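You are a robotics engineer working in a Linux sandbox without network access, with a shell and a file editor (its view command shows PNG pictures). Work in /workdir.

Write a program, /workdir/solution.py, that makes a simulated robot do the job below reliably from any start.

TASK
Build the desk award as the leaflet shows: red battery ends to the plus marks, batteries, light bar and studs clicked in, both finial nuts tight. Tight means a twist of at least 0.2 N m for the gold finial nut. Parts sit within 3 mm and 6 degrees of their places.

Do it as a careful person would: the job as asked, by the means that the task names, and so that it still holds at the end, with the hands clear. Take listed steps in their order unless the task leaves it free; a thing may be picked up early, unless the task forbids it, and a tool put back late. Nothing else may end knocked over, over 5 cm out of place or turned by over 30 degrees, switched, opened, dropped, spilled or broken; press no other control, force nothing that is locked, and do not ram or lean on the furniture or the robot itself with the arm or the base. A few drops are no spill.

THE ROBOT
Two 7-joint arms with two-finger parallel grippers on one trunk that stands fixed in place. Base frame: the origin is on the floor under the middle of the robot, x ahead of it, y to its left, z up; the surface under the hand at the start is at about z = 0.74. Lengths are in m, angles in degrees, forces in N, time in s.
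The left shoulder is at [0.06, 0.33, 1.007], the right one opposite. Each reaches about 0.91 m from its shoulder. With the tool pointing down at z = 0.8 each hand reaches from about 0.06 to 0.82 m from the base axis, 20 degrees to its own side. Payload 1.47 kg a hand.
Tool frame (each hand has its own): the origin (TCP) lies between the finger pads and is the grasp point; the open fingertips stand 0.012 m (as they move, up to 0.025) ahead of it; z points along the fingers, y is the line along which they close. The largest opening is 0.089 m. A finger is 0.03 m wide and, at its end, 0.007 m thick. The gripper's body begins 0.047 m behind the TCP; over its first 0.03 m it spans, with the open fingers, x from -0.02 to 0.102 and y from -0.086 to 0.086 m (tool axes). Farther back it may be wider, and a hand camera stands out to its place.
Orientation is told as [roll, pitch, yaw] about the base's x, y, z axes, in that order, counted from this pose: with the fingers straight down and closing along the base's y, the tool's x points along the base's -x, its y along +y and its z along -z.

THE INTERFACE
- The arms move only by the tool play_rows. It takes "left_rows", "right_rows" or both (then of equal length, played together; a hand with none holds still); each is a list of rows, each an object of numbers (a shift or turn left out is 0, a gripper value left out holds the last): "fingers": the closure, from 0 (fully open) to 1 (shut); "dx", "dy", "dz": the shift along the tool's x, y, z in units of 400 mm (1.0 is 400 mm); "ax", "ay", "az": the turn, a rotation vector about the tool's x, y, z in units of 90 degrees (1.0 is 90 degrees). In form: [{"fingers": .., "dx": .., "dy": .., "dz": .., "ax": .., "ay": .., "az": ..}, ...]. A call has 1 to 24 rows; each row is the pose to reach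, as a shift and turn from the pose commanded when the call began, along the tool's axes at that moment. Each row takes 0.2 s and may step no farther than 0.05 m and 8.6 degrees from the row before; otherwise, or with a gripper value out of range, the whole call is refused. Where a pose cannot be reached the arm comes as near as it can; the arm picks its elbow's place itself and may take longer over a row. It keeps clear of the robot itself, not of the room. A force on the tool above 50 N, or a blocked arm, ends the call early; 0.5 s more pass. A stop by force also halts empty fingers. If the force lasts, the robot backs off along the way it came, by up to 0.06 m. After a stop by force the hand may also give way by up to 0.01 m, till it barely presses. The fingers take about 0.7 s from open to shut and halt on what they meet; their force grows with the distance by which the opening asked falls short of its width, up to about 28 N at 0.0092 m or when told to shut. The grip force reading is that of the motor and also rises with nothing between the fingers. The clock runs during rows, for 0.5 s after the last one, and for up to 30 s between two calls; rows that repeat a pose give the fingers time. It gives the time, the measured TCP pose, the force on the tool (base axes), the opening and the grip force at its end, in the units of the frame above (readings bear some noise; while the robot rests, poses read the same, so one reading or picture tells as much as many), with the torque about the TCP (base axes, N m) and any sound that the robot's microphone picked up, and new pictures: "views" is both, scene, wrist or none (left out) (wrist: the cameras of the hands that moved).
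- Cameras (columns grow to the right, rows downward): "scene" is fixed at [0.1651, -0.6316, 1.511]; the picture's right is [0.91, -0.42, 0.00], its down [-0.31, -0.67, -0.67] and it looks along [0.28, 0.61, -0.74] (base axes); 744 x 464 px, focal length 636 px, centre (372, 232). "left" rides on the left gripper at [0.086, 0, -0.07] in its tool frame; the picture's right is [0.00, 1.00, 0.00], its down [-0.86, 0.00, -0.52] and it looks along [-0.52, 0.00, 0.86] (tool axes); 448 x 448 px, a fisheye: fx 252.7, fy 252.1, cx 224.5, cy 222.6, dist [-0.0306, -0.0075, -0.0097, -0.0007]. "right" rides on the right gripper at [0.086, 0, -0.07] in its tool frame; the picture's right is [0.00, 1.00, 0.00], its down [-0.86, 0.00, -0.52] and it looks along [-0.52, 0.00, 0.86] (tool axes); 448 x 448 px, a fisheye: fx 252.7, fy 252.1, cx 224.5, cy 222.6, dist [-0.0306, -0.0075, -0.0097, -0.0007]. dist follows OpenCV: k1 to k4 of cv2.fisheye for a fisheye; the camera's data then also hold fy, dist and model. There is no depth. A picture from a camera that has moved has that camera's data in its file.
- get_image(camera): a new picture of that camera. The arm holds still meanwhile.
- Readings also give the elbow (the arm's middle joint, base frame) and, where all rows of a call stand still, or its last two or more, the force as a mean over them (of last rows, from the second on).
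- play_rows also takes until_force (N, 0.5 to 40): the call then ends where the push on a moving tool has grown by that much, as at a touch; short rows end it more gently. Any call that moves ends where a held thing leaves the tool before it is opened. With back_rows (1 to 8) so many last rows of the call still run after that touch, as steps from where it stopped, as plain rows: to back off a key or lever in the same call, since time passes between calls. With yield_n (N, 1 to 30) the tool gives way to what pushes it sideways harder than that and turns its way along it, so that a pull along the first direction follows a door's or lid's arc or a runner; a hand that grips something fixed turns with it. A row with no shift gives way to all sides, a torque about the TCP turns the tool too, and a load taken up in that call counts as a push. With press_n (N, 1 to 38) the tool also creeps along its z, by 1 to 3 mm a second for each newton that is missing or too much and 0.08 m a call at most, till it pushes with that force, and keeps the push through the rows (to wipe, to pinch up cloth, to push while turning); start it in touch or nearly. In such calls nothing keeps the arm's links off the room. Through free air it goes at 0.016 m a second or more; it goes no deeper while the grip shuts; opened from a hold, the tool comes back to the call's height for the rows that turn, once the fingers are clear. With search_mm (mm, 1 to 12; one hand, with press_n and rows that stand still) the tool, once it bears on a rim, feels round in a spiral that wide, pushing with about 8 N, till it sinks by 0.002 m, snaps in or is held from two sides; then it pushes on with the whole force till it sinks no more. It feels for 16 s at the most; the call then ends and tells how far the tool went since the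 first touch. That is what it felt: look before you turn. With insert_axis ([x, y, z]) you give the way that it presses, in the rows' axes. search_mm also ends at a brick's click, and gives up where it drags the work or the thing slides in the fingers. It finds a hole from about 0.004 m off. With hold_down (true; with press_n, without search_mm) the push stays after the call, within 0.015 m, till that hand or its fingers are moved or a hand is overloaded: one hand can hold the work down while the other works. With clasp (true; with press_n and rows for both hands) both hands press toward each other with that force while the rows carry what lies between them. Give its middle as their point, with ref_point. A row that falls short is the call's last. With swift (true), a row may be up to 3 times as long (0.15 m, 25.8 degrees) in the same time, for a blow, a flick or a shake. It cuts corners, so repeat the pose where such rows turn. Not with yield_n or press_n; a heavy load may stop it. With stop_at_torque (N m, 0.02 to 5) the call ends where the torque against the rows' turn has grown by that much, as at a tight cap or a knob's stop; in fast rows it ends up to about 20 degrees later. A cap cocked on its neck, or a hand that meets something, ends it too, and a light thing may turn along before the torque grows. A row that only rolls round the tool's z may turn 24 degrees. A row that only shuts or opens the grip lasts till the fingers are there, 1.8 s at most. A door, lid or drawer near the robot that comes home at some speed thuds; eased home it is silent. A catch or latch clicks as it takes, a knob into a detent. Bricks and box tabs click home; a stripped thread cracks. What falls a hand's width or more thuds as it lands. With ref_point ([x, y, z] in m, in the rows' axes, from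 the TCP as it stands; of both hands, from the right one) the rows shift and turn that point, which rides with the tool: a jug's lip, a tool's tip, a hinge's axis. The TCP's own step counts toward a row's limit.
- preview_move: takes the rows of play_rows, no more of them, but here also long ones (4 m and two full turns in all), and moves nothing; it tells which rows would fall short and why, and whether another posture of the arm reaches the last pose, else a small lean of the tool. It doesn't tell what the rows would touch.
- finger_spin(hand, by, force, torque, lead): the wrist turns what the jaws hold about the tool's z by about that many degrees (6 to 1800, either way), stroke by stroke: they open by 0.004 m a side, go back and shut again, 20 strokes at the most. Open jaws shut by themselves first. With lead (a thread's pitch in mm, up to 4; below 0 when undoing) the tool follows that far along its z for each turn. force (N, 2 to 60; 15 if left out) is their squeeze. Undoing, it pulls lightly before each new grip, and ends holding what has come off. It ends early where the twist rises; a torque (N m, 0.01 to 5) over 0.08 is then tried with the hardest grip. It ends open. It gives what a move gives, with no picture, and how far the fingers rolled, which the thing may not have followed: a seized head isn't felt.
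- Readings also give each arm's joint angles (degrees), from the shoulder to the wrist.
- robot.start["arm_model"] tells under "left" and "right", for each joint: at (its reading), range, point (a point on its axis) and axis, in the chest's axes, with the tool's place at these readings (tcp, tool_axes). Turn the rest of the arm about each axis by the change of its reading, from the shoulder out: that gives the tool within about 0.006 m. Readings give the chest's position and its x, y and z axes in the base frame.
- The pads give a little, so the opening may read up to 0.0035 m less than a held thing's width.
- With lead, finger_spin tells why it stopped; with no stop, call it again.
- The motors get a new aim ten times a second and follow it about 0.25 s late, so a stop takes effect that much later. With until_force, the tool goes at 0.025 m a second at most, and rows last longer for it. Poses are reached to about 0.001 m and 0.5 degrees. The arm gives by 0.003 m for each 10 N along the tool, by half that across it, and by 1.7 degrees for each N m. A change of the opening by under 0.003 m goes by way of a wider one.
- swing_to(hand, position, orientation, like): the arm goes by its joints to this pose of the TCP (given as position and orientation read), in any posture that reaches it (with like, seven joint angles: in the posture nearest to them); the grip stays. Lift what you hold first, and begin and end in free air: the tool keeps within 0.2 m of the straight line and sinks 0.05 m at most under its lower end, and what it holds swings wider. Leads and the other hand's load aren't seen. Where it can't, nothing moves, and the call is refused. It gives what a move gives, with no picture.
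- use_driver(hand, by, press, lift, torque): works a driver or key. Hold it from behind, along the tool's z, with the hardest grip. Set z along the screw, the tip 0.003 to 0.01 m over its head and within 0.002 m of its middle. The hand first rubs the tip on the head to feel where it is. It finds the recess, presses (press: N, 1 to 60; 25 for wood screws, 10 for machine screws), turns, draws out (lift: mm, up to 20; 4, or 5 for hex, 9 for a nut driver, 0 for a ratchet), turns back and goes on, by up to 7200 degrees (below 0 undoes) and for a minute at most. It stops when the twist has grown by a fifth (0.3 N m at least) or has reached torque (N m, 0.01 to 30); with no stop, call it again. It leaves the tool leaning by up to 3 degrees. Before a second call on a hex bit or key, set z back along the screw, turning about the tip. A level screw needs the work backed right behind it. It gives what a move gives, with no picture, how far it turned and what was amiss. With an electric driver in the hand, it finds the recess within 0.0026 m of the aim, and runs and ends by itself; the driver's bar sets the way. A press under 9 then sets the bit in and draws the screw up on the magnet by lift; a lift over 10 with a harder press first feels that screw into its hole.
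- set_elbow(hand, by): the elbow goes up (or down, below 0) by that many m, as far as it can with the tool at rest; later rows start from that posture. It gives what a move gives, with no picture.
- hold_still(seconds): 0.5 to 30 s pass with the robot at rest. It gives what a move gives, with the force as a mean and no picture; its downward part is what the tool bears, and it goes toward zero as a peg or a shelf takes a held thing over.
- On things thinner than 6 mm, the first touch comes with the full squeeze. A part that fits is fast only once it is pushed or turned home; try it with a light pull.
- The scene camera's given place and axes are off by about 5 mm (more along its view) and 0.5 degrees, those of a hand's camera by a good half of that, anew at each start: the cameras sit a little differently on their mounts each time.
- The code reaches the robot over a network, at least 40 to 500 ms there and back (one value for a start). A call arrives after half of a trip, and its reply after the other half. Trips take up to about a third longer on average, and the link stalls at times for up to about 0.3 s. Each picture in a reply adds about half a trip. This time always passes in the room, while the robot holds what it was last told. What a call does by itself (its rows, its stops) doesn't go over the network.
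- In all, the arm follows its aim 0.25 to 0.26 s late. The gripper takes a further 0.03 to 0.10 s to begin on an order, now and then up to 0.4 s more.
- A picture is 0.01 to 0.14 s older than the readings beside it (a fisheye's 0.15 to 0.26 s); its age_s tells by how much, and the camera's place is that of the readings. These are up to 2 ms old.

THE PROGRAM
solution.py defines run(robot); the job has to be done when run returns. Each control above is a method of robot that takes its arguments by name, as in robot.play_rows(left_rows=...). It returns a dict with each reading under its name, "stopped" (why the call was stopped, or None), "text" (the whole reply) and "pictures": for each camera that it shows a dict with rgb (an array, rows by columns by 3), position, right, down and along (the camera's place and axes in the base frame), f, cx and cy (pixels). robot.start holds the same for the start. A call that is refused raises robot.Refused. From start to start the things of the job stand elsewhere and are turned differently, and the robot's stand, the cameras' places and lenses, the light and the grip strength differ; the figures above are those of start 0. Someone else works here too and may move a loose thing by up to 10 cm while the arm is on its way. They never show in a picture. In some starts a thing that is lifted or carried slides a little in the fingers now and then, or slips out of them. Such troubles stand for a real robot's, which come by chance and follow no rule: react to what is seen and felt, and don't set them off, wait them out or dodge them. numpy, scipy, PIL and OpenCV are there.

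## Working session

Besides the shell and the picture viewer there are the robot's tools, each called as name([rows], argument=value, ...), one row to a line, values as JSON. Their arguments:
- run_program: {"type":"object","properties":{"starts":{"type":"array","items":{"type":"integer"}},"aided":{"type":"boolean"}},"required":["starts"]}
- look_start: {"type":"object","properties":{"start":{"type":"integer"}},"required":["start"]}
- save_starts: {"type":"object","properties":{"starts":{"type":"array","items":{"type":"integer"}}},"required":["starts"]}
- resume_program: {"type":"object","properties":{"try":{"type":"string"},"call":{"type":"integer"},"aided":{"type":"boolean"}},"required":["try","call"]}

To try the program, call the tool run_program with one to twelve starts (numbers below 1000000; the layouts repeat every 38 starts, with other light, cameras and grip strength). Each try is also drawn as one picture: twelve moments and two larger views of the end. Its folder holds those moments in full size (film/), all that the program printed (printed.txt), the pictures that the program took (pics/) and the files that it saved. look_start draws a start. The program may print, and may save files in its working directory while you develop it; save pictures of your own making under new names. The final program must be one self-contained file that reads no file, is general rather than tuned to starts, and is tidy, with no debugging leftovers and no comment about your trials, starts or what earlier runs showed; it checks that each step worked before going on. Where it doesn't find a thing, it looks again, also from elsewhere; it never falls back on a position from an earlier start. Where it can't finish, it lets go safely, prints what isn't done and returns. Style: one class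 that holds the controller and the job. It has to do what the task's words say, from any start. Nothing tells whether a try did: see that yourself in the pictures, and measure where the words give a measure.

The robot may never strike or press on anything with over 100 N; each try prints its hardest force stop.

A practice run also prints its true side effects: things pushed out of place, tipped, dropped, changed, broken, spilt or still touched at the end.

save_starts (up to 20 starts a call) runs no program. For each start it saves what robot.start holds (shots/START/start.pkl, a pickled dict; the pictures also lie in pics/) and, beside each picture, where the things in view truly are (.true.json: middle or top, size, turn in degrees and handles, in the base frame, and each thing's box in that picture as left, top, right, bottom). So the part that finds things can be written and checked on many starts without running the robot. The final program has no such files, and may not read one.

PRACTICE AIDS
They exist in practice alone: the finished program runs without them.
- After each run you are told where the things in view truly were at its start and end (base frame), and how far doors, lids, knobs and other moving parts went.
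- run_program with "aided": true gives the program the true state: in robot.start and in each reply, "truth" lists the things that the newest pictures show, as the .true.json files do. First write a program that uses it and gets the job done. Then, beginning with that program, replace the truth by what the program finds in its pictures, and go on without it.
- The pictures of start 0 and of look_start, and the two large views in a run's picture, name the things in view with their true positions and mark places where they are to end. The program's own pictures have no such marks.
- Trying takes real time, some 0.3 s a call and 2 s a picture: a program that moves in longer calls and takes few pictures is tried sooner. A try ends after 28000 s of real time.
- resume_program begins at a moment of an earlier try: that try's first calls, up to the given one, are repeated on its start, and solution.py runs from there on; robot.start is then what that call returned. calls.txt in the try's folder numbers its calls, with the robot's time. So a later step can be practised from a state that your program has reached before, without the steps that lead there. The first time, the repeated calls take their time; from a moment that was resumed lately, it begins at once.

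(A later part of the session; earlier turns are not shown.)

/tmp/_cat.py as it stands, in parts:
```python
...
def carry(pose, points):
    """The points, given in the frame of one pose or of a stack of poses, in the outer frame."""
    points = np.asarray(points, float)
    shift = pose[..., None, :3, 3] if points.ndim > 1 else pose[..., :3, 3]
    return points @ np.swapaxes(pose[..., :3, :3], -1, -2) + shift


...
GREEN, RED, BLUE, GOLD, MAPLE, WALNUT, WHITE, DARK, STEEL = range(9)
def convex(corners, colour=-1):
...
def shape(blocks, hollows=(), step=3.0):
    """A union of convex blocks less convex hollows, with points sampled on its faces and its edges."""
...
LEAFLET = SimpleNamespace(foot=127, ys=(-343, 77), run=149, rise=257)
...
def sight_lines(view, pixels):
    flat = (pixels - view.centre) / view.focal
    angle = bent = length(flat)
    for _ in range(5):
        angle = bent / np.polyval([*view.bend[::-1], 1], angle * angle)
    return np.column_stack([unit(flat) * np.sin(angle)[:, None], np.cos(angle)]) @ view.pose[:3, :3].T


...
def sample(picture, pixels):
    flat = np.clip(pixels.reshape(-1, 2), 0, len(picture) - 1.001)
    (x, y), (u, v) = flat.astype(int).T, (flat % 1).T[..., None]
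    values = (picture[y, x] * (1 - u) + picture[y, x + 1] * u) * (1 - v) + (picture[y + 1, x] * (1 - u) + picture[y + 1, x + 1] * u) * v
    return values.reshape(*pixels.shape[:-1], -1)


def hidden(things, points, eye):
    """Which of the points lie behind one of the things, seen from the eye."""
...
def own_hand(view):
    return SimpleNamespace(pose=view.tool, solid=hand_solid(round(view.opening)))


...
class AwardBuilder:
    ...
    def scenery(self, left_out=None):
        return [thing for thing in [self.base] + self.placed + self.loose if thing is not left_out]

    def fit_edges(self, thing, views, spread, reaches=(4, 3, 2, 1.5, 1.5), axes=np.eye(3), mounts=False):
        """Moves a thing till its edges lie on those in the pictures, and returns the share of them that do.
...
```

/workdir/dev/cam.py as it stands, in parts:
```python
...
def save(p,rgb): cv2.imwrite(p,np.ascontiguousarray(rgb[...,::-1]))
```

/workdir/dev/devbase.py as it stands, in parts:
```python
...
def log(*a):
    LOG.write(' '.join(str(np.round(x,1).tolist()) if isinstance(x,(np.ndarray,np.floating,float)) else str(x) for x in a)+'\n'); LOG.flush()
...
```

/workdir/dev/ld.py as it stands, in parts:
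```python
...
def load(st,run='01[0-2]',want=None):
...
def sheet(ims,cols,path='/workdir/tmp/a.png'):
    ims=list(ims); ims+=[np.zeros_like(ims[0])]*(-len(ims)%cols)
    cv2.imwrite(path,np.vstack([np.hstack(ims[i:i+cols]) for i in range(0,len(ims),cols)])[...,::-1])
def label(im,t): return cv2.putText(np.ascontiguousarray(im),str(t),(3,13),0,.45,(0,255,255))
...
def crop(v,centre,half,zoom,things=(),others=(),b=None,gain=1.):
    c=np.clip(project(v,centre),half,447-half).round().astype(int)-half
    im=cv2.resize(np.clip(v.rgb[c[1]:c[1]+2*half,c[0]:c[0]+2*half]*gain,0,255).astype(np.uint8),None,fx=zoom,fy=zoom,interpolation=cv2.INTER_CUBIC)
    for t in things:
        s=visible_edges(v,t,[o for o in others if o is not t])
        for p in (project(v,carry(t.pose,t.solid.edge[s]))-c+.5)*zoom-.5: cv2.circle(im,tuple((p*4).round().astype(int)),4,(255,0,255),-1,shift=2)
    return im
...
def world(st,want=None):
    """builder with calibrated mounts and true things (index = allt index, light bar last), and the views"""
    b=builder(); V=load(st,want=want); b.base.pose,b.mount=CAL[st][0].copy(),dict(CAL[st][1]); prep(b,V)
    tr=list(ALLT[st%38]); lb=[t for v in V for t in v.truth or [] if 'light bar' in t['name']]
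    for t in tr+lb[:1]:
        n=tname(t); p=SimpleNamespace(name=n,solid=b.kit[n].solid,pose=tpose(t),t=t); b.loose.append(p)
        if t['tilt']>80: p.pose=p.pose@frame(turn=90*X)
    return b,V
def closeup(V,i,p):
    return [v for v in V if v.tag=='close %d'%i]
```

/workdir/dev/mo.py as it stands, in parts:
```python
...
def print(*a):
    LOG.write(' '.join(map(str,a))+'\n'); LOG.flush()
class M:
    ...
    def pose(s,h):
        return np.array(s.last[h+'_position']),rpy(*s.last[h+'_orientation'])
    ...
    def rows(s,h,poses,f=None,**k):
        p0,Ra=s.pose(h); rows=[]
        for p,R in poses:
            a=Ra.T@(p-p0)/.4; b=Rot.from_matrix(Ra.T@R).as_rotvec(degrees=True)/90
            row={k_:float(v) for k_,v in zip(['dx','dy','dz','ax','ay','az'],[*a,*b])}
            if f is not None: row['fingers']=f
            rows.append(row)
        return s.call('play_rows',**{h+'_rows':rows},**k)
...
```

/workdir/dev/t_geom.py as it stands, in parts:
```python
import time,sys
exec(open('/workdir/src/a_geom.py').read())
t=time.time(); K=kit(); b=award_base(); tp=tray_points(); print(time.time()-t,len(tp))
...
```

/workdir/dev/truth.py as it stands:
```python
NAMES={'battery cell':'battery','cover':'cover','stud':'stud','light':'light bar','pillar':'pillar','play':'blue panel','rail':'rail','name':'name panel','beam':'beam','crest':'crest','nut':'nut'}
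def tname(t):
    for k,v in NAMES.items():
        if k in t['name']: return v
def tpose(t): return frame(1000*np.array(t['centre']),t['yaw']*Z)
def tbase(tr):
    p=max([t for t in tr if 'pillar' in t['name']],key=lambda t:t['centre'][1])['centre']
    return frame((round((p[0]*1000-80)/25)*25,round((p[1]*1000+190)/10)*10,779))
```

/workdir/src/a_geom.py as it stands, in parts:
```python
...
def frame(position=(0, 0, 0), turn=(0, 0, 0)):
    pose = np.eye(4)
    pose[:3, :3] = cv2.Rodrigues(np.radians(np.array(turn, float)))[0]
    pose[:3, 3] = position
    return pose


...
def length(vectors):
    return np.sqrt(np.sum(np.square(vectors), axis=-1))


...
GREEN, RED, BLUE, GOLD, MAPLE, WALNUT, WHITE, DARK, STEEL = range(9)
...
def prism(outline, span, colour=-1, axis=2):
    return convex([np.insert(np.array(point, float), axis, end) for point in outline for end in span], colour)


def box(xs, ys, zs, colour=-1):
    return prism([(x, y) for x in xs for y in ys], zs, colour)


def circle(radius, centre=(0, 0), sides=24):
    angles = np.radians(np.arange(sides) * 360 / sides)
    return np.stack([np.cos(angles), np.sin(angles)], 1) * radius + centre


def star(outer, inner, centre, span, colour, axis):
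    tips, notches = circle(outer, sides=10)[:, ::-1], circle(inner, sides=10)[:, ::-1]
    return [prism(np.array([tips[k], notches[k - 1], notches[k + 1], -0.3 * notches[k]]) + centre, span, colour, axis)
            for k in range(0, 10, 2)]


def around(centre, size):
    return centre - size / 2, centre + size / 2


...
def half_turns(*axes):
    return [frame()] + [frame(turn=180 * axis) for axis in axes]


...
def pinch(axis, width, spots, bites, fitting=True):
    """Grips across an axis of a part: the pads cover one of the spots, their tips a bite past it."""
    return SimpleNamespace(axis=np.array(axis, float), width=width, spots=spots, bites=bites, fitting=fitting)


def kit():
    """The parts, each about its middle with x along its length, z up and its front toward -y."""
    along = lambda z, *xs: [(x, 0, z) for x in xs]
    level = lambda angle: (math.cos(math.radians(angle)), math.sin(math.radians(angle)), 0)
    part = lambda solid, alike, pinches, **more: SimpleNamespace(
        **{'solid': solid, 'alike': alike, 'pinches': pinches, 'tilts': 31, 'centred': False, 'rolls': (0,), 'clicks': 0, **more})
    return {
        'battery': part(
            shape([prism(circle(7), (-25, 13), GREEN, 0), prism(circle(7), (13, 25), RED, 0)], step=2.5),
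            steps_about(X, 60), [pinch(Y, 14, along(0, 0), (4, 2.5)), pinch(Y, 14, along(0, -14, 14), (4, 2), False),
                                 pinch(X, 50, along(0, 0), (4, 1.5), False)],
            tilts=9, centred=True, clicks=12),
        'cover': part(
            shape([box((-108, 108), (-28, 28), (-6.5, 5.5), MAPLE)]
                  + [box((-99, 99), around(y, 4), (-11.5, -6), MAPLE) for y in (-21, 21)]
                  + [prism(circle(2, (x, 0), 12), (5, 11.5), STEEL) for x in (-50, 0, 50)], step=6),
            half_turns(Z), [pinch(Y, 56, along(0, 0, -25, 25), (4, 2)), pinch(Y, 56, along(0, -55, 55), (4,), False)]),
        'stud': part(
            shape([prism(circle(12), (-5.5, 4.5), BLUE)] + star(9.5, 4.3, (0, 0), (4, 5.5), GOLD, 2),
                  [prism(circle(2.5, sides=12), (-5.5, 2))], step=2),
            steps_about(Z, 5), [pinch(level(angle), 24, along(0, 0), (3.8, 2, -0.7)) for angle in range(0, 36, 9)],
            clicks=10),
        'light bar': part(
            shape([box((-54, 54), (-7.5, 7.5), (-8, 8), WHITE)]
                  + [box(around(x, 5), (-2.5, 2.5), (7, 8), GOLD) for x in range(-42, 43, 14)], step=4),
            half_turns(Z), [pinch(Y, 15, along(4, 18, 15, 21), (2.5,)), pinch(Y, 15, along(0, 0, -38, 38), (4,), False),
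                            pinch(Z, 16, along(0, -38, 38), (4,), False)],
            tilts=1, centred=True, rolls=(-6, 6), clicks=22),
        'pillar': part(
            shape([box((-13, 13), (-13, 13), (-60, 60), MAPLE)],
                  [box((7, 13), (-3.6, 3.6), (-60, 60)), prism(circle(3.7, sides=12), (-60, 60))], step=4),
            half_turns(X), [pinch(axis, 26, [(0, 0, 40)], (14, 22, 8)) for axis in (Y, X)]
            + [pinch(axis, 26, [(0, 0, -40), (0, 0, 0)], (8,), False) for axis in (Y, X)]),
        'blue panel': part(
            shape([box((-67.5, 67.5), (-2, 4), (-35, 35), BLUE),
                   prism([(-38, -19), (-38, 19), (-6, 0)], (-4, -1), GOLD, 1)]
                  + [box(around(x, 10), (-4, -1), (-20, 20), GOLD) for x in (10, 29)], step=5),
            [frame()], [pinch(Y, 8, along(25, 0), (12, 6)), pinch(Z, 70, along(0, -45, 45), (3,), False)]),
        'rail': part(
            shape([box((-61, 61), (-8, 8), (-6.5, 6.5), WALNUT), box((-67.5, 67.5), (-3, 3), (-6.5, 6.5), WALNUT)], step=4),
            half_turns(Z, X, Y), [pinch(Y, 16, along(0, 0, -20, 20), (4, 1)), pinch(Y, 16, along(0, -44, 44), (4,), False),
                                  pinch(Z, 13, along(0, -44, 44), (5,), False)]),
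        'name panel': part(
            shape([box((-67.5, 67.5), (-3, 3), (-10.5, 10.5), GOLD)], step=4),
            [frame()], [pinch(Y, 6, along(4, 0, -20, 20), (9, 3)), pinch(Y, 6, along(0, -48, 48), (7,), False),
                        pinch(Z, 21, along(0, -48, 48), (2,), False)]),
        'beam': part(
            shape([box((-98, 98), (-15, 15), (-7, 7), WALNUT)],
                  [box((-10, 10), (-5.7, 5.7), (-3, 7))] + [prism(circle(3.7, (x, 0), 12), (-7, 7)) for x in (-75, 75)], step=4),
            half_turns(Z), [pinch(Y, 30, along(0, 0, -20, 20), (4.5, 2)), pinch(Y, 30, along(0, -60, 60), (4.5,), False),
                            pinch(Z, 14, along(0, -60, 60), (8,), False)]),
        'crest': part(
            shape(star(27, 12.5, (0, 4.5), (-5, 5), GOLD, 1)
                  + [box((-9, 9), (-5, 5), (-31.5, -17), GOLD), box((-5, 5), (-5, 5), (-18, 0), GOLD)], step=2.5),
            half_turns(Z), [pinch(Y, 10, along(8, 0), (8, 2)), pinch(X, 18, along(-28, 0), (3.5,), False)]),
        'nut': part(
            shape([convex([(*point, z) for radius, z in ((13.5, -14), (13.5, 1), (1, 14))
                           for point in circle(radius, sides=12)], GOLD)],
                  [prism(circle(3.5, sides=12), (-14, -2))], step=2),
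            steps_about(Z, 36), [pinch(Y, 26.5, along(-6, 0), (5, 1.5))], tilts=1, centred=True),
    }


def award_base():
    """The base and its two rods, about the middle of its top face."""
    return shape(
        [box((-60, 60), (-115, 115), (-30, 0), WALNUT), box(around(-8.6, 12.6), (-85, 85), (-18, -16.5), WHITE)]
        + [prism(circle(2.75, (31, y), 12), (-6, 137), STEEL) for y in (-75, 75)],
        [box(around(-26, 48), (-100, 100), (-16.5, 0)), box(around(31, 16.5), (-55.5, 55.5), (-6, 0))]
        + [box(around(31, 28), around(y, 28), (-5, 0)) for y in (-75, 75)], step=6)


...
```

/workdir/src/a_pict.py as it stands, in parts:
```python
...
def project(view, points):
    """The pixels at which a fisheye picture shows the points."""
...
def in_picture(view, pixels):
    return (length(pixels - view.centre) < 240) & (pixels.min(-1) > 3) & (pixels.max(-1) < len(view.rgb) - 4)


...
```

View /workdir/tmp/a.png

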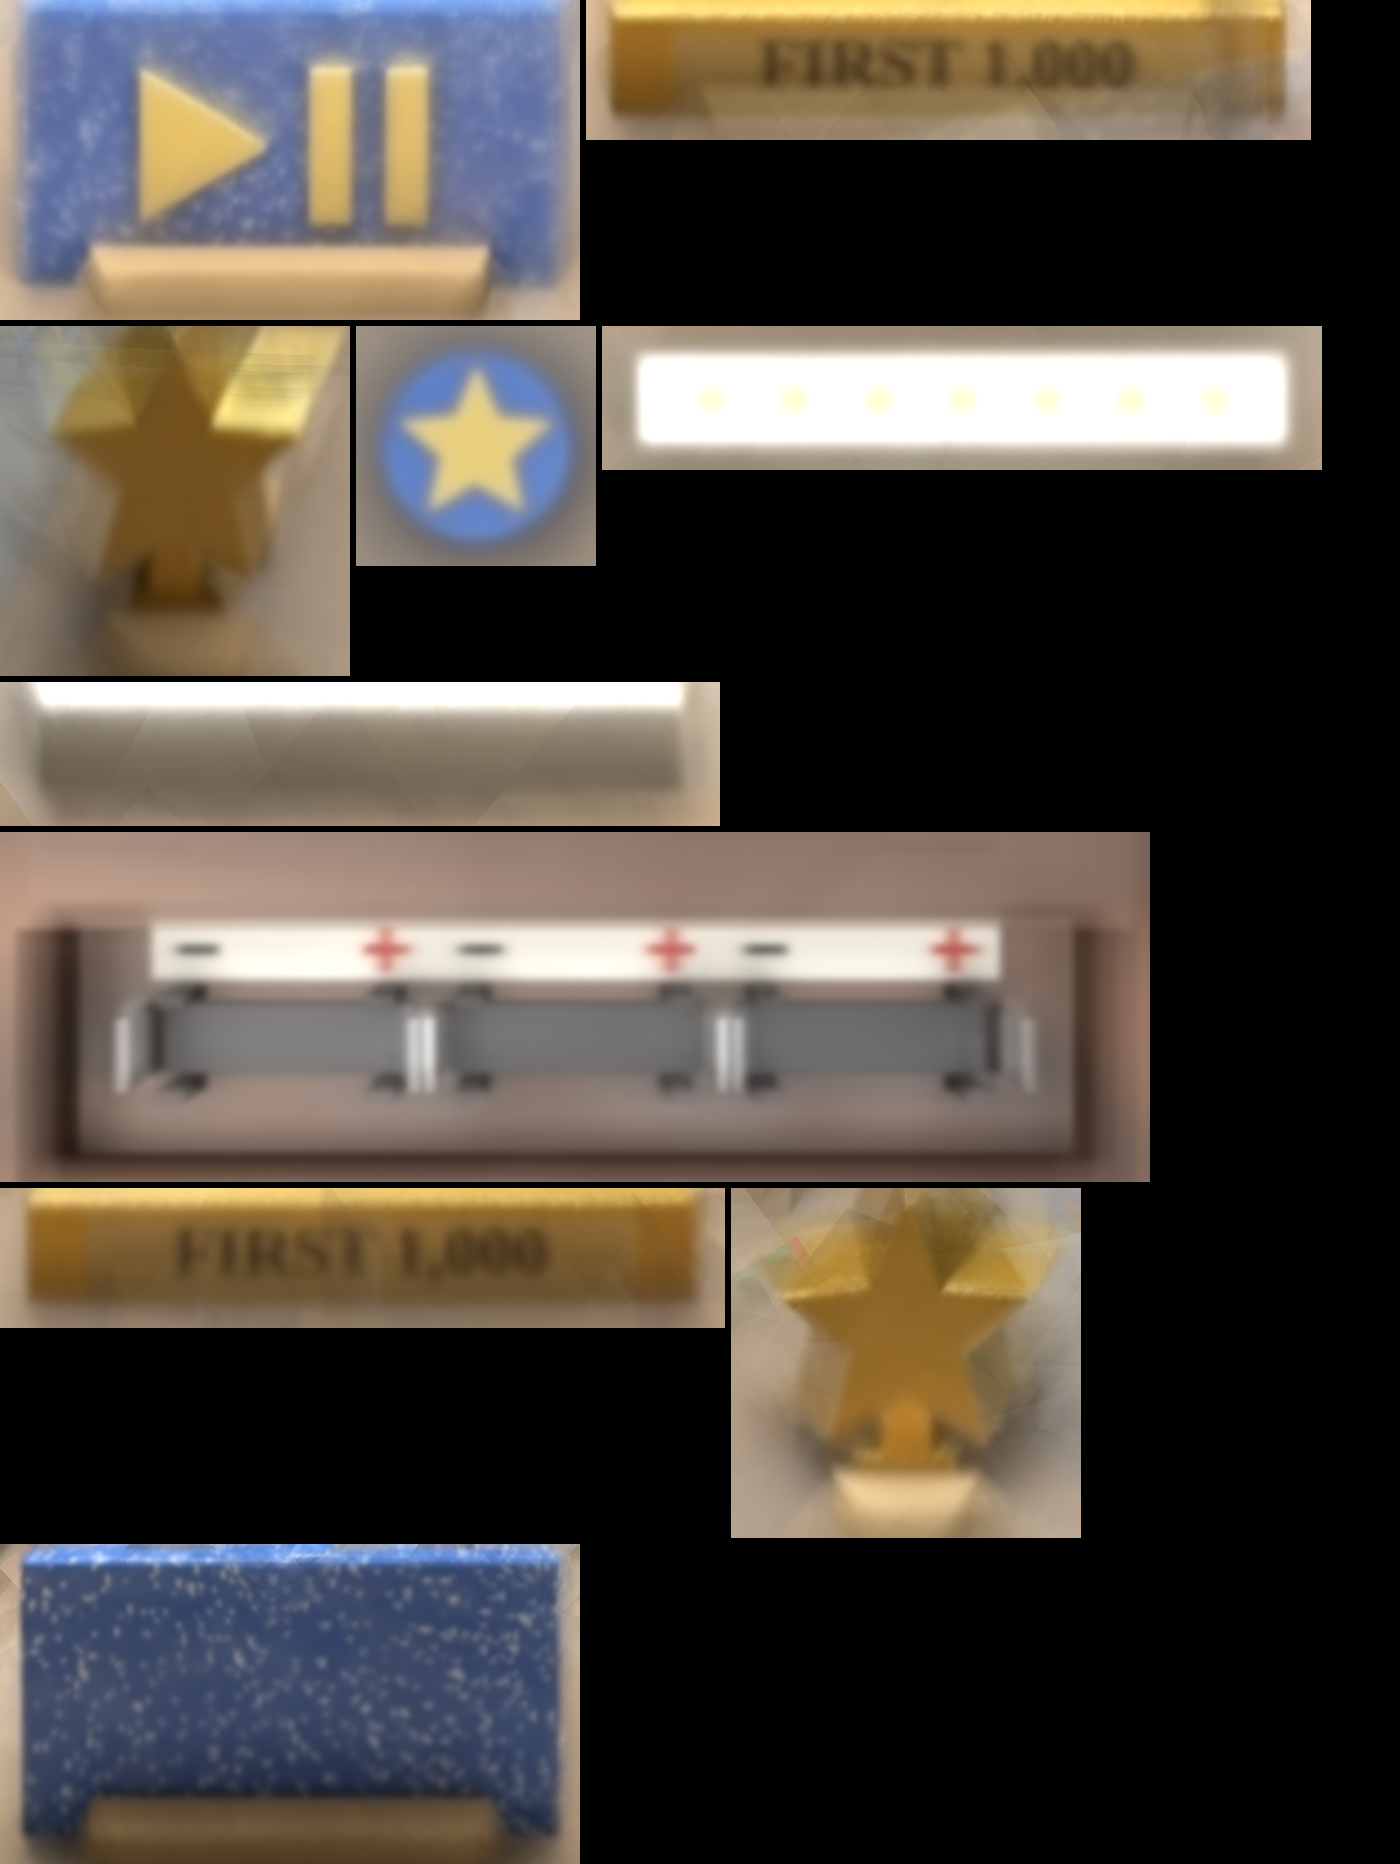

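```bash
cd /workdir
python - <<'E'
s=open('/workdir/src/a_geom.py').read()
def rep(a,b):
    global s
    assert s.count(a)==1,(a,s.count(a)); s=s.replace(a,b)
rep("prism(circle(7), (13, 25), RED, 0)]","prism(circle(7), (13, 24.2), RED, 0)]")
rep("prism(circle(12), (-5.5, 4.5), BLUE)] + star(9.5, 4.3, (0, 0), (4, 5.5), GOLD, 2)","prism(circle(11.8), (-5.5, 4.9), BLUE)] + star(10.3, 5, (0, 0), (4, 6), GOLD, 2)")
rep("((13.5, -14), (13.5, 1), (1, 14))","((13.5, -14), (13.5, 2), (2, 14.2))")
rep("box(around(x, 5), (-2.5, 2.5), (7, 8), GOLD)","box(around(x, 4.5), around(0, 4.5), (7, 8), GOLD)")
rep("""box((-61, 61), (-8, 8), (-6.5, 6.5), WALNUT)""","""box((-60.4, 60.4), (-8, 8), (-6.5, 6.5), WALNUT)""")
rep("[box((-10, 10), (-5.7, 5.7), (-3, 7))]","[box((-10.6, 10.6), (-5.7, 5.7), (-3, 7))]")
rep("""            [frame()], [pinch(Y, 6, along(4""","""            half_turns(Z), [pinch(Y, 6, along(4""")
rep("box((-9, 9), (-5, 5), (-31.5, -17), GOLD)","box((-9.5, 9.5), (-5, 5), (-31.5, -19), GOLD)")
rep("box((-5, 5), (-5, 5), (-18, 0), GOLD)","box((-5, 5), (-5, 5), (-20, 0), GOLD)")
rep("box(around(31, 16.5), (-55.5, 55.5), (-6, 0))","box(around(31, 16.5), (-55, 55), (-6, 0))")
open('/workdir/src/a_geom.py','w').write(s)
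E
cat > /tmp/v.py <<'E'
exec(open('/workdir/dev/ld.py').read())
ims=[];LB={};D=[]
for st in range(38,76):
    b,V=world(st)
    lb=b.loose[-1].t; LB[st%38]=lb if b.loose[-1].name=='light bar' else None
    if b.loose[-1].name!='light bar': print('no light bar',st)
    for i,p in enumerate(b.loose):
        if p.t['tilt']>3:
            U=closeup(V,i,p) or sorted([v for v in V if project(v,p.pose[:3,3])[1]<255 and in_picture(v,project(v,p.pose[:3,3]))],key=lambda v:length(v.pose[:3,3]-p.pose[:3,3]))
            h={'stud':28,'nut':28,'battery':42}.get(p.name,56 if p.name=='light bar' else 84)
            ims.append(label(crop(U[0],p.pose[:3,3],h,168//(2*h),gain=1.2) if h!=56 else cv2.resize(crop(U[0],p.pose[:3,3],h,2),(168,168)),'%d %s %d z%d'%(st,p.name[:3],p.t['tilt'],p.pose[2,3])))
print(lb); pickle.dump(LB,open('/workdir/tmp/lb.pkl','wb'))
print([(s,round(t['centre'][2]*1000),t['tilt']) for s,t in LB.items() if t and (t['tilt'] or t['centre'][2]<.755)])
sheet(ims,10)
E
timeout 300 python /tmp/v.py
```

```text
no light bar 39
no light bar 40
no light bar 41
no light bar 42
no light bar 43
no light bar 44
no light bar 45
no light bar 46
no light bar 47
no light bar 48
no light bar 49
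no light bar 51
no light bar 52
no light bar 53
no light bar 54
no light bar 55
no light bar 56
no light bar 61
no light bar 63
no light bar 64
no light bar 66
no light bar 67
no light bar 68
no light bar 69
no light bar 70
no light bar 71
no light bar 72
no light bar 73
no light bar 74
no light bar 75
{'name': 'gold finial nut', 'centre': [0.202, -0.221, 0.758], 'size': [0.027, 0.027, 0.028], 'yaw': 29.0, 'tilt': 27, 'foot_top_z': [0.738, 0.779], 'box': [-12, 70, 10, 99]}
[(22, 748, 0)]
```

View /workdir/tmp/a.png

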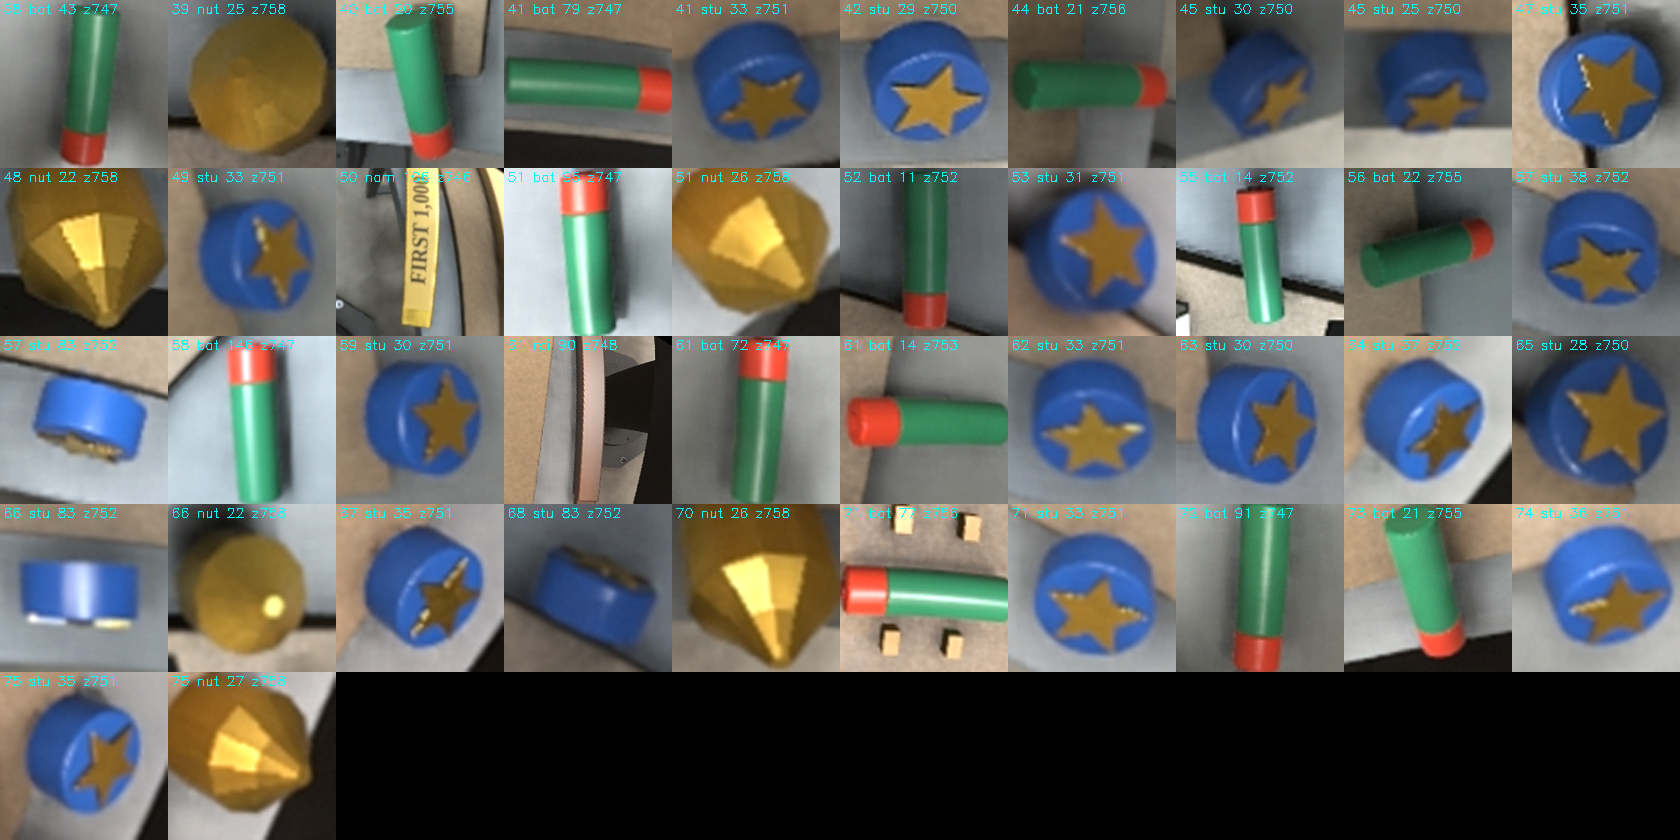

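```bash
cd /workdir && cat > dev/t_col.py <<'E'
exec(open('/workdir/dev/ld.py').read())
rng=np.random.default_rng(0); rows=[]; LB=pickle.load(open('/workdir/tmp/lb.pkl','rb'))
for st in range(38,76):
    b,V=world(st); tray_=SimpleNamespace(pose=b.base.pose,solid=b.tray)
    good=[]
    for p in b.loose:
        p.ok=(p.t['tilt']<2 or p.name=='battery' and p.t['centre'][2]<.748)
        if p.ok:
            U=[v for v in V if length(v.pose[:3,3]-p.pose[:3,3])<400 and (v.tag in('survey','base') or st not in (54,55,56,59,61,68))]
            b.fit_edges(p,U,(1.5,1.5,.5,.2,.2,2),(3,2,1.5))
    leaf=SimpleNamespace(pose=b.base.pose,solid=shape([convex([(x,y,z) for y in LEAFLET.ys for x,z in((122,-30),(275,235),(320,-30))],WHITE)],step=50))
    for v in V:
        if st in (54,55,56,59,61,68) and v.tag not in('survey','base'): continue
        eye=v.pose[:3,3]; things=[own_hand(v),tray_,leaf]+b.scenery()
        def add(P,c,kind,nz):
            px=project(v,P); ok=in_picture(v,px)&(px[:,1]<350); P,px,c,nz=P[ok],px[ok],c[ok],nz[ok]
            ok=~hidden(things,P,eye)
            for a in ((1.5,0,0),(-1.5,0,0),(0,1.5,0),(0,-1.5,0)) if kind<0 else (): ok&=~hidden(things,P+2*np.array(a),eye)
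            n=ok.sum()
            if n: rows.append(np.column_stack([np.full(n,st),np.full(n,v.number),np.full(n,kind),c[ok],sample(v.smooth,px[ok]),px[ok],nz[ok],np.full(n,v.hand=='left')]).astype(np.float32))
        for p in b.scenery():
            if p is not b.base and not p.ok: continue
            so=p.solid; P=carry(p.pose,so.skin); N=so.normals@p.pose[:3,:3].T; d=length(eye-P); f=np.sum(N*(eye-P),1)/d
            if d.mean()>480: continue
            far=length(so.skin[:,None]-so.edge[~so.rounded][None,::1]).min(1)>(1.6 if p.name!='base' else 3.5) if not hasattr(so,'far') else so.far; so.far=far
            pick=far&(f>.2)&(rng.random(len(P))<f*40/len(P)*(4 if p.name=='base' else 3))
            if p is b.base: pick&=so.skin[:,2]>-10
            add((P+.3*N)[pick],so.colours[pick],list(b.kit).index(p.name) if p is not b.base else 11,N[pick,2])
        px=rng.random((260,2))*(448,340); L=sight_lines(v,px); L=L[L[:,2]<-.4]
        P=eye+L*((749.5-eye[2])/L[:,2:]); r=P-b.base.pose[:3,3]
        mat=(r[:,0]>-205)&(r[:,0]<200)&(np.abs(r[:,1])<362); tab=(r[:,0]>-228)&(r[:,0]<200)&(np.abs(r[:,1])>385)&(r[:,1]<480)&(r[:,1]>-560)
        odd=np.array([p.pose[:3,3] for p in b.loose if not p.ok]+[[0,0,0]]); far=length(P[:,None]-odd).min(1)>45
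        add(P[mat&far],np.full((mat&far).sum(),9),-1,np.ones((mat&far).sum())); add(P[tab&far],np.full((tab&far).sum(),10),-1,np.ones((tab&far).sum()))
R=np.vstack(rows); np.save('/workdir/tmp/col.npy',R); print(R.shape,np.bincount(R[:,3].astype(int)))
for st in (40,47):
    for n in range(0,30,2):
        m=R[(R[:,0]==st)&(R[:,1]==n)]
        print(st,n,int(m[0,10]),[np.median(m[m[:,3]==c,4:7],0).round().tolist() if (m[:,3]==c).sum()>10 else None for c in (9,10)])
E
timeout 560 python dev/t_col.py
```

```text
(293499, 11) [ 31434   8905  19860  39542  18444  37387   2378      0    694 102418
  32437]
40 0 1 [[199.0, 169.0, 139.0], [207.0, 204.0, 201.0]]
40 2 1 [[152.0, 129.0, 106.0], [168.0, 165.0, 164.0]]
40 4 0 [[179.0, 163.0, 140.0], [148.0, 156.0, 160.0]]
40 6 0 [[153.0, 140.0, 118.0], [137.0, 146.0, 150.0]]
40 8 0 [[153.0, 139.0, 120.0], None]
40 10 0 [[174.0, 159.0, 140.0], None]
40 12 1 [[164.0, 143.0, 117.0], None]
40 14 1 [[163.0, 139.0, 111.0], None]
40 16 1 [[166.0, 140.0, 115.0], [170.0, 168.0, 164.0]]
40 18 1 [[175.0, 148.0, 118.0], [186.0, 184.0, 182.0]]
40 20 0 [[173.0, 158.0, 139.0], [125.0, 132.0, 134.0]]
40 22 0 [[129.0, 117.0, 101.0], [100.0, 106.0, 107.0]]
40 24 0 [[170.0, 158.0, 139.0], [129.0, 137.0, 139.0]]
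40 26 0 [[142.0, 132.0, 118.0], [101.0, 106.0, 109.0]]
40 28 0 [[129.0, 117.0, 98.0], [141.0, 149.0, 153.0]]
47 0 1 [[173.0, 150.0, 123.0], [179.0, 177.0, 174.0]]
47 2 1 [[181.0, 159.0, 130.0], None]
47 4 0 [[192.0, 171.0, 139.0], [182.0, 183.0, 176.0]]
47 6 0 [[167.0, 146.0, 121.0], [157.0, 160.0, 155.0]]
47 8 0 [[167.0, 145.0, 118.0], None]
47 10 0 [[170.0, 150.0, 124.0], None]
47 12 1 [[173.0, 149.0, 122.0], None]
47 14 1 [[167.0, 144.0, 116.0], None]
47 16 1 [[171.0, 146.0, 115.0], None]
47 18 1 [[171.0, 147.0, 119.0], [155.0, 154.0, 149.0]]
47 20 1 [[172.0, 147.0, 117.0], [159.0, 157.0, 153.0]]
47 22 0 [[164.0, 143.0, 116.0], [106.0, 106.0, 100.0]]
47 24 0 [[167.0, 145.0, 119.0], [129.0, 129.0, 124.0]]
47 26 0 [[174.0, 154.0, 124.0], [151.0, 153.0, 148.0]]
47 28 0 [[169.0, 151.0, 120.0], [129.0, 131.0, 125.0]]
```

```bash
cd /workdir && cat > /tmp/v.py <<'E'
import numpy as np,cv2
R=np.load('/workdir/tmp/col.npy'); L=np.log(R[:,4:7]+12); F=np.stack([L[:,0]-L[:,1],L[:,2]-L[:,1],L.mean(1)],1); c=R[:,3].astype(int)
W=[]
for st in range(38,76):
    for h in (0,1):
        m=(R[:,0]==st)&(R[:,10]==h); w=np.median(F[m&(c==9)&(R[:,1]<14),:2],0); F[m,:2]-=w; W.append(w)
print(np.mean(W,0),np.std(W,0),np.min(W,0),np.max(W,0))
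np.save('/workdir/tmp/F.npy',F)
cols=[(0,200,0),(255,0,0),(0,90,255),(255,200,0),(255,0,255),(120,60,20),(0,255,255),(0,0,0),(90,90,90),(200,170,140),(130,150,170)]
def plot(a,b,xr,yr):
    im=np.full((700,850,3),255,np.uint8); o=np.random.permutation(len(F))
    o=o[np.random.rand(len(o))<np.minimum(1,9000/np.bincount(c)[c[o]])]
    x=((F[o,a]-xr[0])/(xr[1]-xr[0])*849).astype(int); y=699-((F[o,b]-yr[0])/(yr[1]-yr[0])*699).astype(int); k=(x>=0)&(x<849)&(y>=0)&(y<699)
    for dx in(0,1): im[y[k],x[k]+dx]=np.array(cols)[c[o][k]]
    return im
cv2.imwrite('/workdir/tmp/a.png',np.hstack([plot(0,1,(-.5,.5),(-1,.7)),plot(1,2,(-1,.5),(2.8,5.7))])[...,::-1])
E
python /tmp/v.py
```

```text
[ 0.10905355 -0.14881466] [0.02554982 0.02560526] [ 0.03074527 -0.1923151 ] [ 0.16582012 -0.07928729]
```

View /workdir/tmp/a.png

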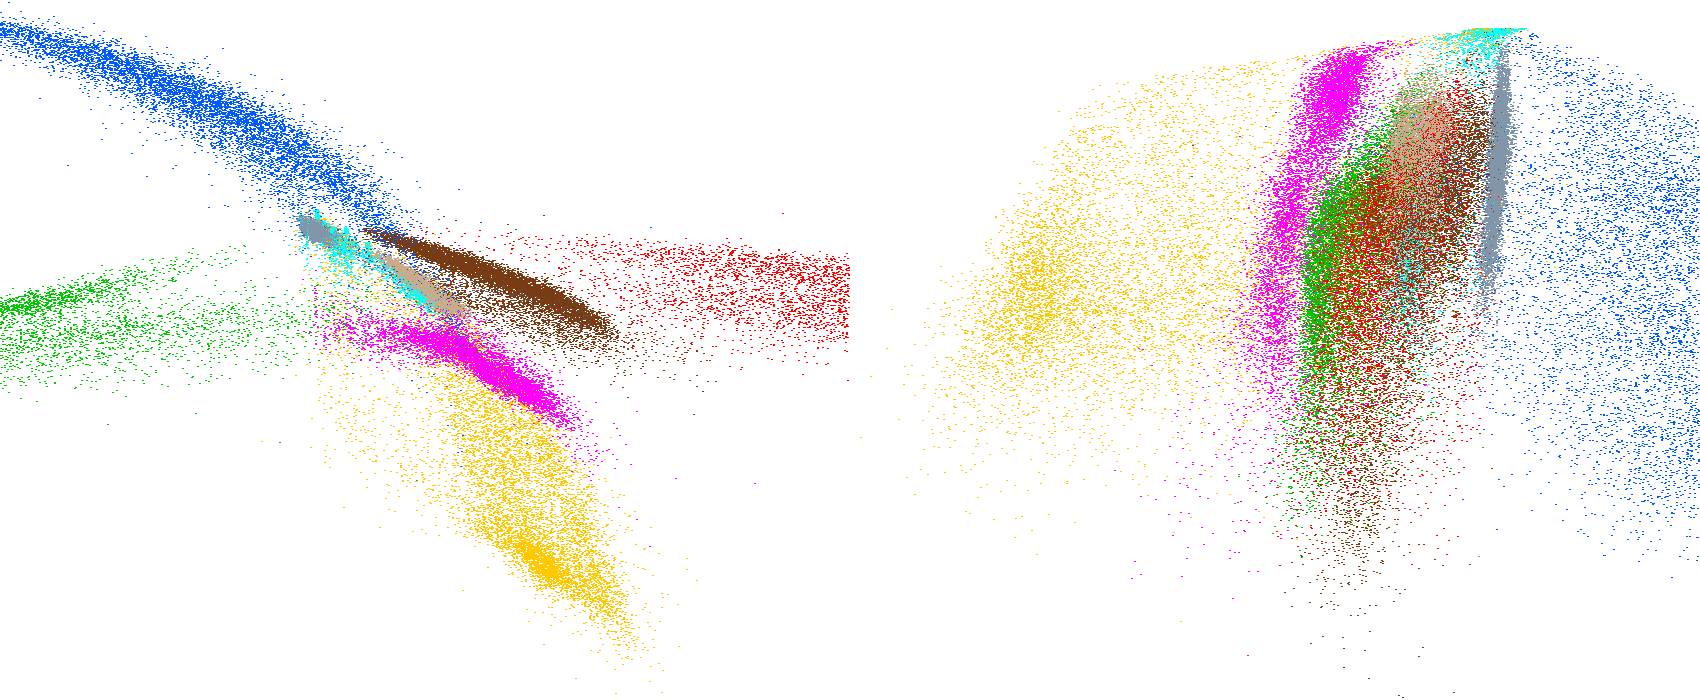

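```bash
cd /workdir && cat > dev/t_train.py <<'E'
exec(open('/workdir/dev/ld.py').read())
from scipy.optimize import minimize
R=np.load('/workdir/tmp/col.npy'); F=np.load('/workdir/tmp/F.npy').astype(float); c=R[:,3].astype(int); rng=np.random.default_rng(0)
keep=~((c==GOLD)&(R[:,2]==3))&~((c==WHITE)&(R[:,9]<.5))&(c!=STEEL); F,c,R=F[keep],c[keep],R[keep]
ex=[]
for st in range(38,76,2):
    b,V=world(st,lambda d:d['tag']=='survey' and d['number'] in(0,3,4,7))
    for v in V:
        m=(R[:,0]==st)&(R[:,10]==(v.hand=='left'))&(c==9); L=np.log(R[m,4:7]+12); w=np.median(np.stack([L[:,0]-L[:,1],L[:,2]-L[:,1]],1),0)
        px=rng.random((900,2))*(448,400); l=sight_lines(v,px); P=v.pose[:3,3]+l*((740-v.pose[2,3])/np.minimum(l[:,2:],-.01)); ok=(P[:,0]<b.base.pose[0,3]-290)&in_picture(v,px)
        L=np.log(sample(v.smooth,px[ok])+12); ex.append(np.stack([L[:,0]-L[:,1]-w[0],L[:,2]-L[:,1]-w[1],L.mean(1)],1))
ex=np.vstack(ex); F=np.vstack([F,ex]); c=np.r_[c,np.full(len(ex),11)]
sel=rng.random(len(c))<np.minimum(1,14000/np.bincount(c)[c]); F,c=F[sel],c[sel]
F[:,:2]+=rng.normal(0,.007,(len(F),2)); F[:,2]-=5
A=np.c_[F,np.ones(len(F))]; n=np.bincount(c)
init={GREEN:[(-20,0,0,-4),(0,-20,0,2)],RED:[(20,0,0,-7),(5,10,0,0)],BLUE:[(0,30,0,-7),(0,0,5,8)],GOLD:[(0,-20,0,-7),(-5,-5,0,1)],
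 MAPLE:[(0,-40,3,-5),(0,20,0,9),(20,0,0,3),(-20,-15,0,0)],WALNUT:[(50,50,0,-3),(-20,0,0,7),(30,0,0,2),(0,0,5,8)],WHITE:[(0,0,30,-14),(0,20,0,0),(0,-20,0,5)]}
out={}
for k,w0 in init.items():
    w=np.where(c==k,1.,np.where(c==9,1.6,np.where(c==10,.6,np.where(c==11,.25,.12))))/n[c]; y=np.where(c==k,1.,-1.)
    def f(p):
        W=p.reshape(-1,4); s=A@W.T; m=s.min(1,keepdims=True); e=np.exp(-(s-m)*2); z=m[:,0]-np.log(e.sum(1))/2*0; e/=e.sum(1,keepdims=True)
        z=(s*e).sum(1); g=1/(1+np.exp(np.clip(y*z,-30,30))); loss=-(w*np.log(1-g*.98)).sum(); d=-(w*y*.98*g*(1-g)/(1-g*.98))
        ds=e*(1-2*(s-z[:,None])); reg=np.array([4e-6,4e-6,3e-5,0])
        return loss+(W*W*reg).sum(),((ds*d[:,None]).T@A+2*W*reg).ravel()
    W=minimize(f,np.ravel(w0).astype(float),jac=True,method='L-BFGS-B',options=dict(maxiter=300)).x.reshape(-1,4)/3
    W=W.round(1); o=np.clip((A@W.T).min(1),-1,1); out[k]=W.tolist()
    print(k,W.tolist(),'\n    ',[round(o[c==j].mean(),2) for j in (0,1,2,3,4,5,6,9,10,11)],'miss',(o[c==k]<0).mean().round(3),'mat+',(o[c==9]>0).mean().round(4))
E
timeout 500 python dev/t_train.py
```

```text
0 [[-17.6, -5.9, -0.9, -3.2], [-2.1, -7.3, 0.5, 1.3]] 
     [np.float64(0.96), np.float64(-1.0), np.float64(-1.0), np.float64(-0.96), np.float64(-1.0), np.float64(-1.0), np.float64(-1.0), np.float64(-1.0), np.float64(-1.0), np.float64(-0.99)] miss 0.018 mat+ 0.0
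1 [[13.6, 8.4, 0.2, -2.3], [0.1, -0.2, 0.0, 4.7]] 
     [np.float64(-1.0), np.float64(0.95), np.float64(-1.0), np.float64(-1.0), np.float64(-1.0), np.float64(-0.79), np.float64(-1.0), np.float64(-1.0), np.float64(-1.0), np.float64(-1.0)] miss 0.021 mat+ 0.0
2 [[4.1, 22.1, -0.3, -3.8], [-0.0, 0.0, -0.0, 5.8]] 
     [np.float64(-1.0), np.float64(-0.95), np.float64(0.8), np.float64(-0.99), np.float64(-1.0), np.float64(-1.0), np.float64(-0.95), np.float64(-1.0), np.float64(-0.96), np.float64(-0.87)] miss 0.097 mat+ 0.0
3 [[7.0, -8.1, 0.9, 0.3], [-17.8, -12.0, -1.1, -1.4]] 
     [np.float64(-0.98), np.float64(-1.0), np.float64(-0.99), np.float64(0.74), np.float64(-0.26), np.float64(-0.99), np.float64(-0.97), np.float64(-0.99), np.float64(-1.0), np.float64(-0.98)] miss 0.123 mat+ 0.0004
4 [[-9.7, -26.5, 0.3, -1.9], [9.0, 12.9, -0.2, 3.4], [6.6, -3.0, 1.1, 0.7], [0.0, 0.0, 0.1, 1.7]] 
     [np.float64(-0.99), np.float64(-1.0), np.float64(-0.98), np.float64(-0.6), np.float64(0.91), np.float64(-0.97), np.float64(-0.99), np.float64(-0.98), np.float64(-1.0), np.float64(-1.0)] miss 0.03 mat+ 0.0018
5 [[33.8, 27.1, -1.1, -1.5], [-12.4, -7.3, -0.5, 3.1], [12.4, -6.3, 1.6, 1.9], [0.0, -0.0, 0.0, 4.5]] 
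     [np.float64(-1.0), np.float64(-0.89), np.float64(-0.95), np.float64(-0.99), np.float64(-0.99), np.float64(0.87), np.float64(-1.0), np.float64(-0.95), np.float64(-1.0), np.float64(-0.99)] miss 0.042 mat+ 0.0039
6 [[11.0, -8.5, 7.9, -0.5], [-15.9, 6.5, 4.3, -3.0], [-0.0, 0.0, -0.0, 4.8]] 
     [np.float64(-1.0), np.float64(-1.0), np.float64(-0.98), np.float64(-0.92), np.float64(-0.97), np.float64(-0.99), np.float64(0.93), np.float64(-0.98), np.float64(-0.93), np.float64(-0.92)] miss 0.018 mat+ 0.0057
```

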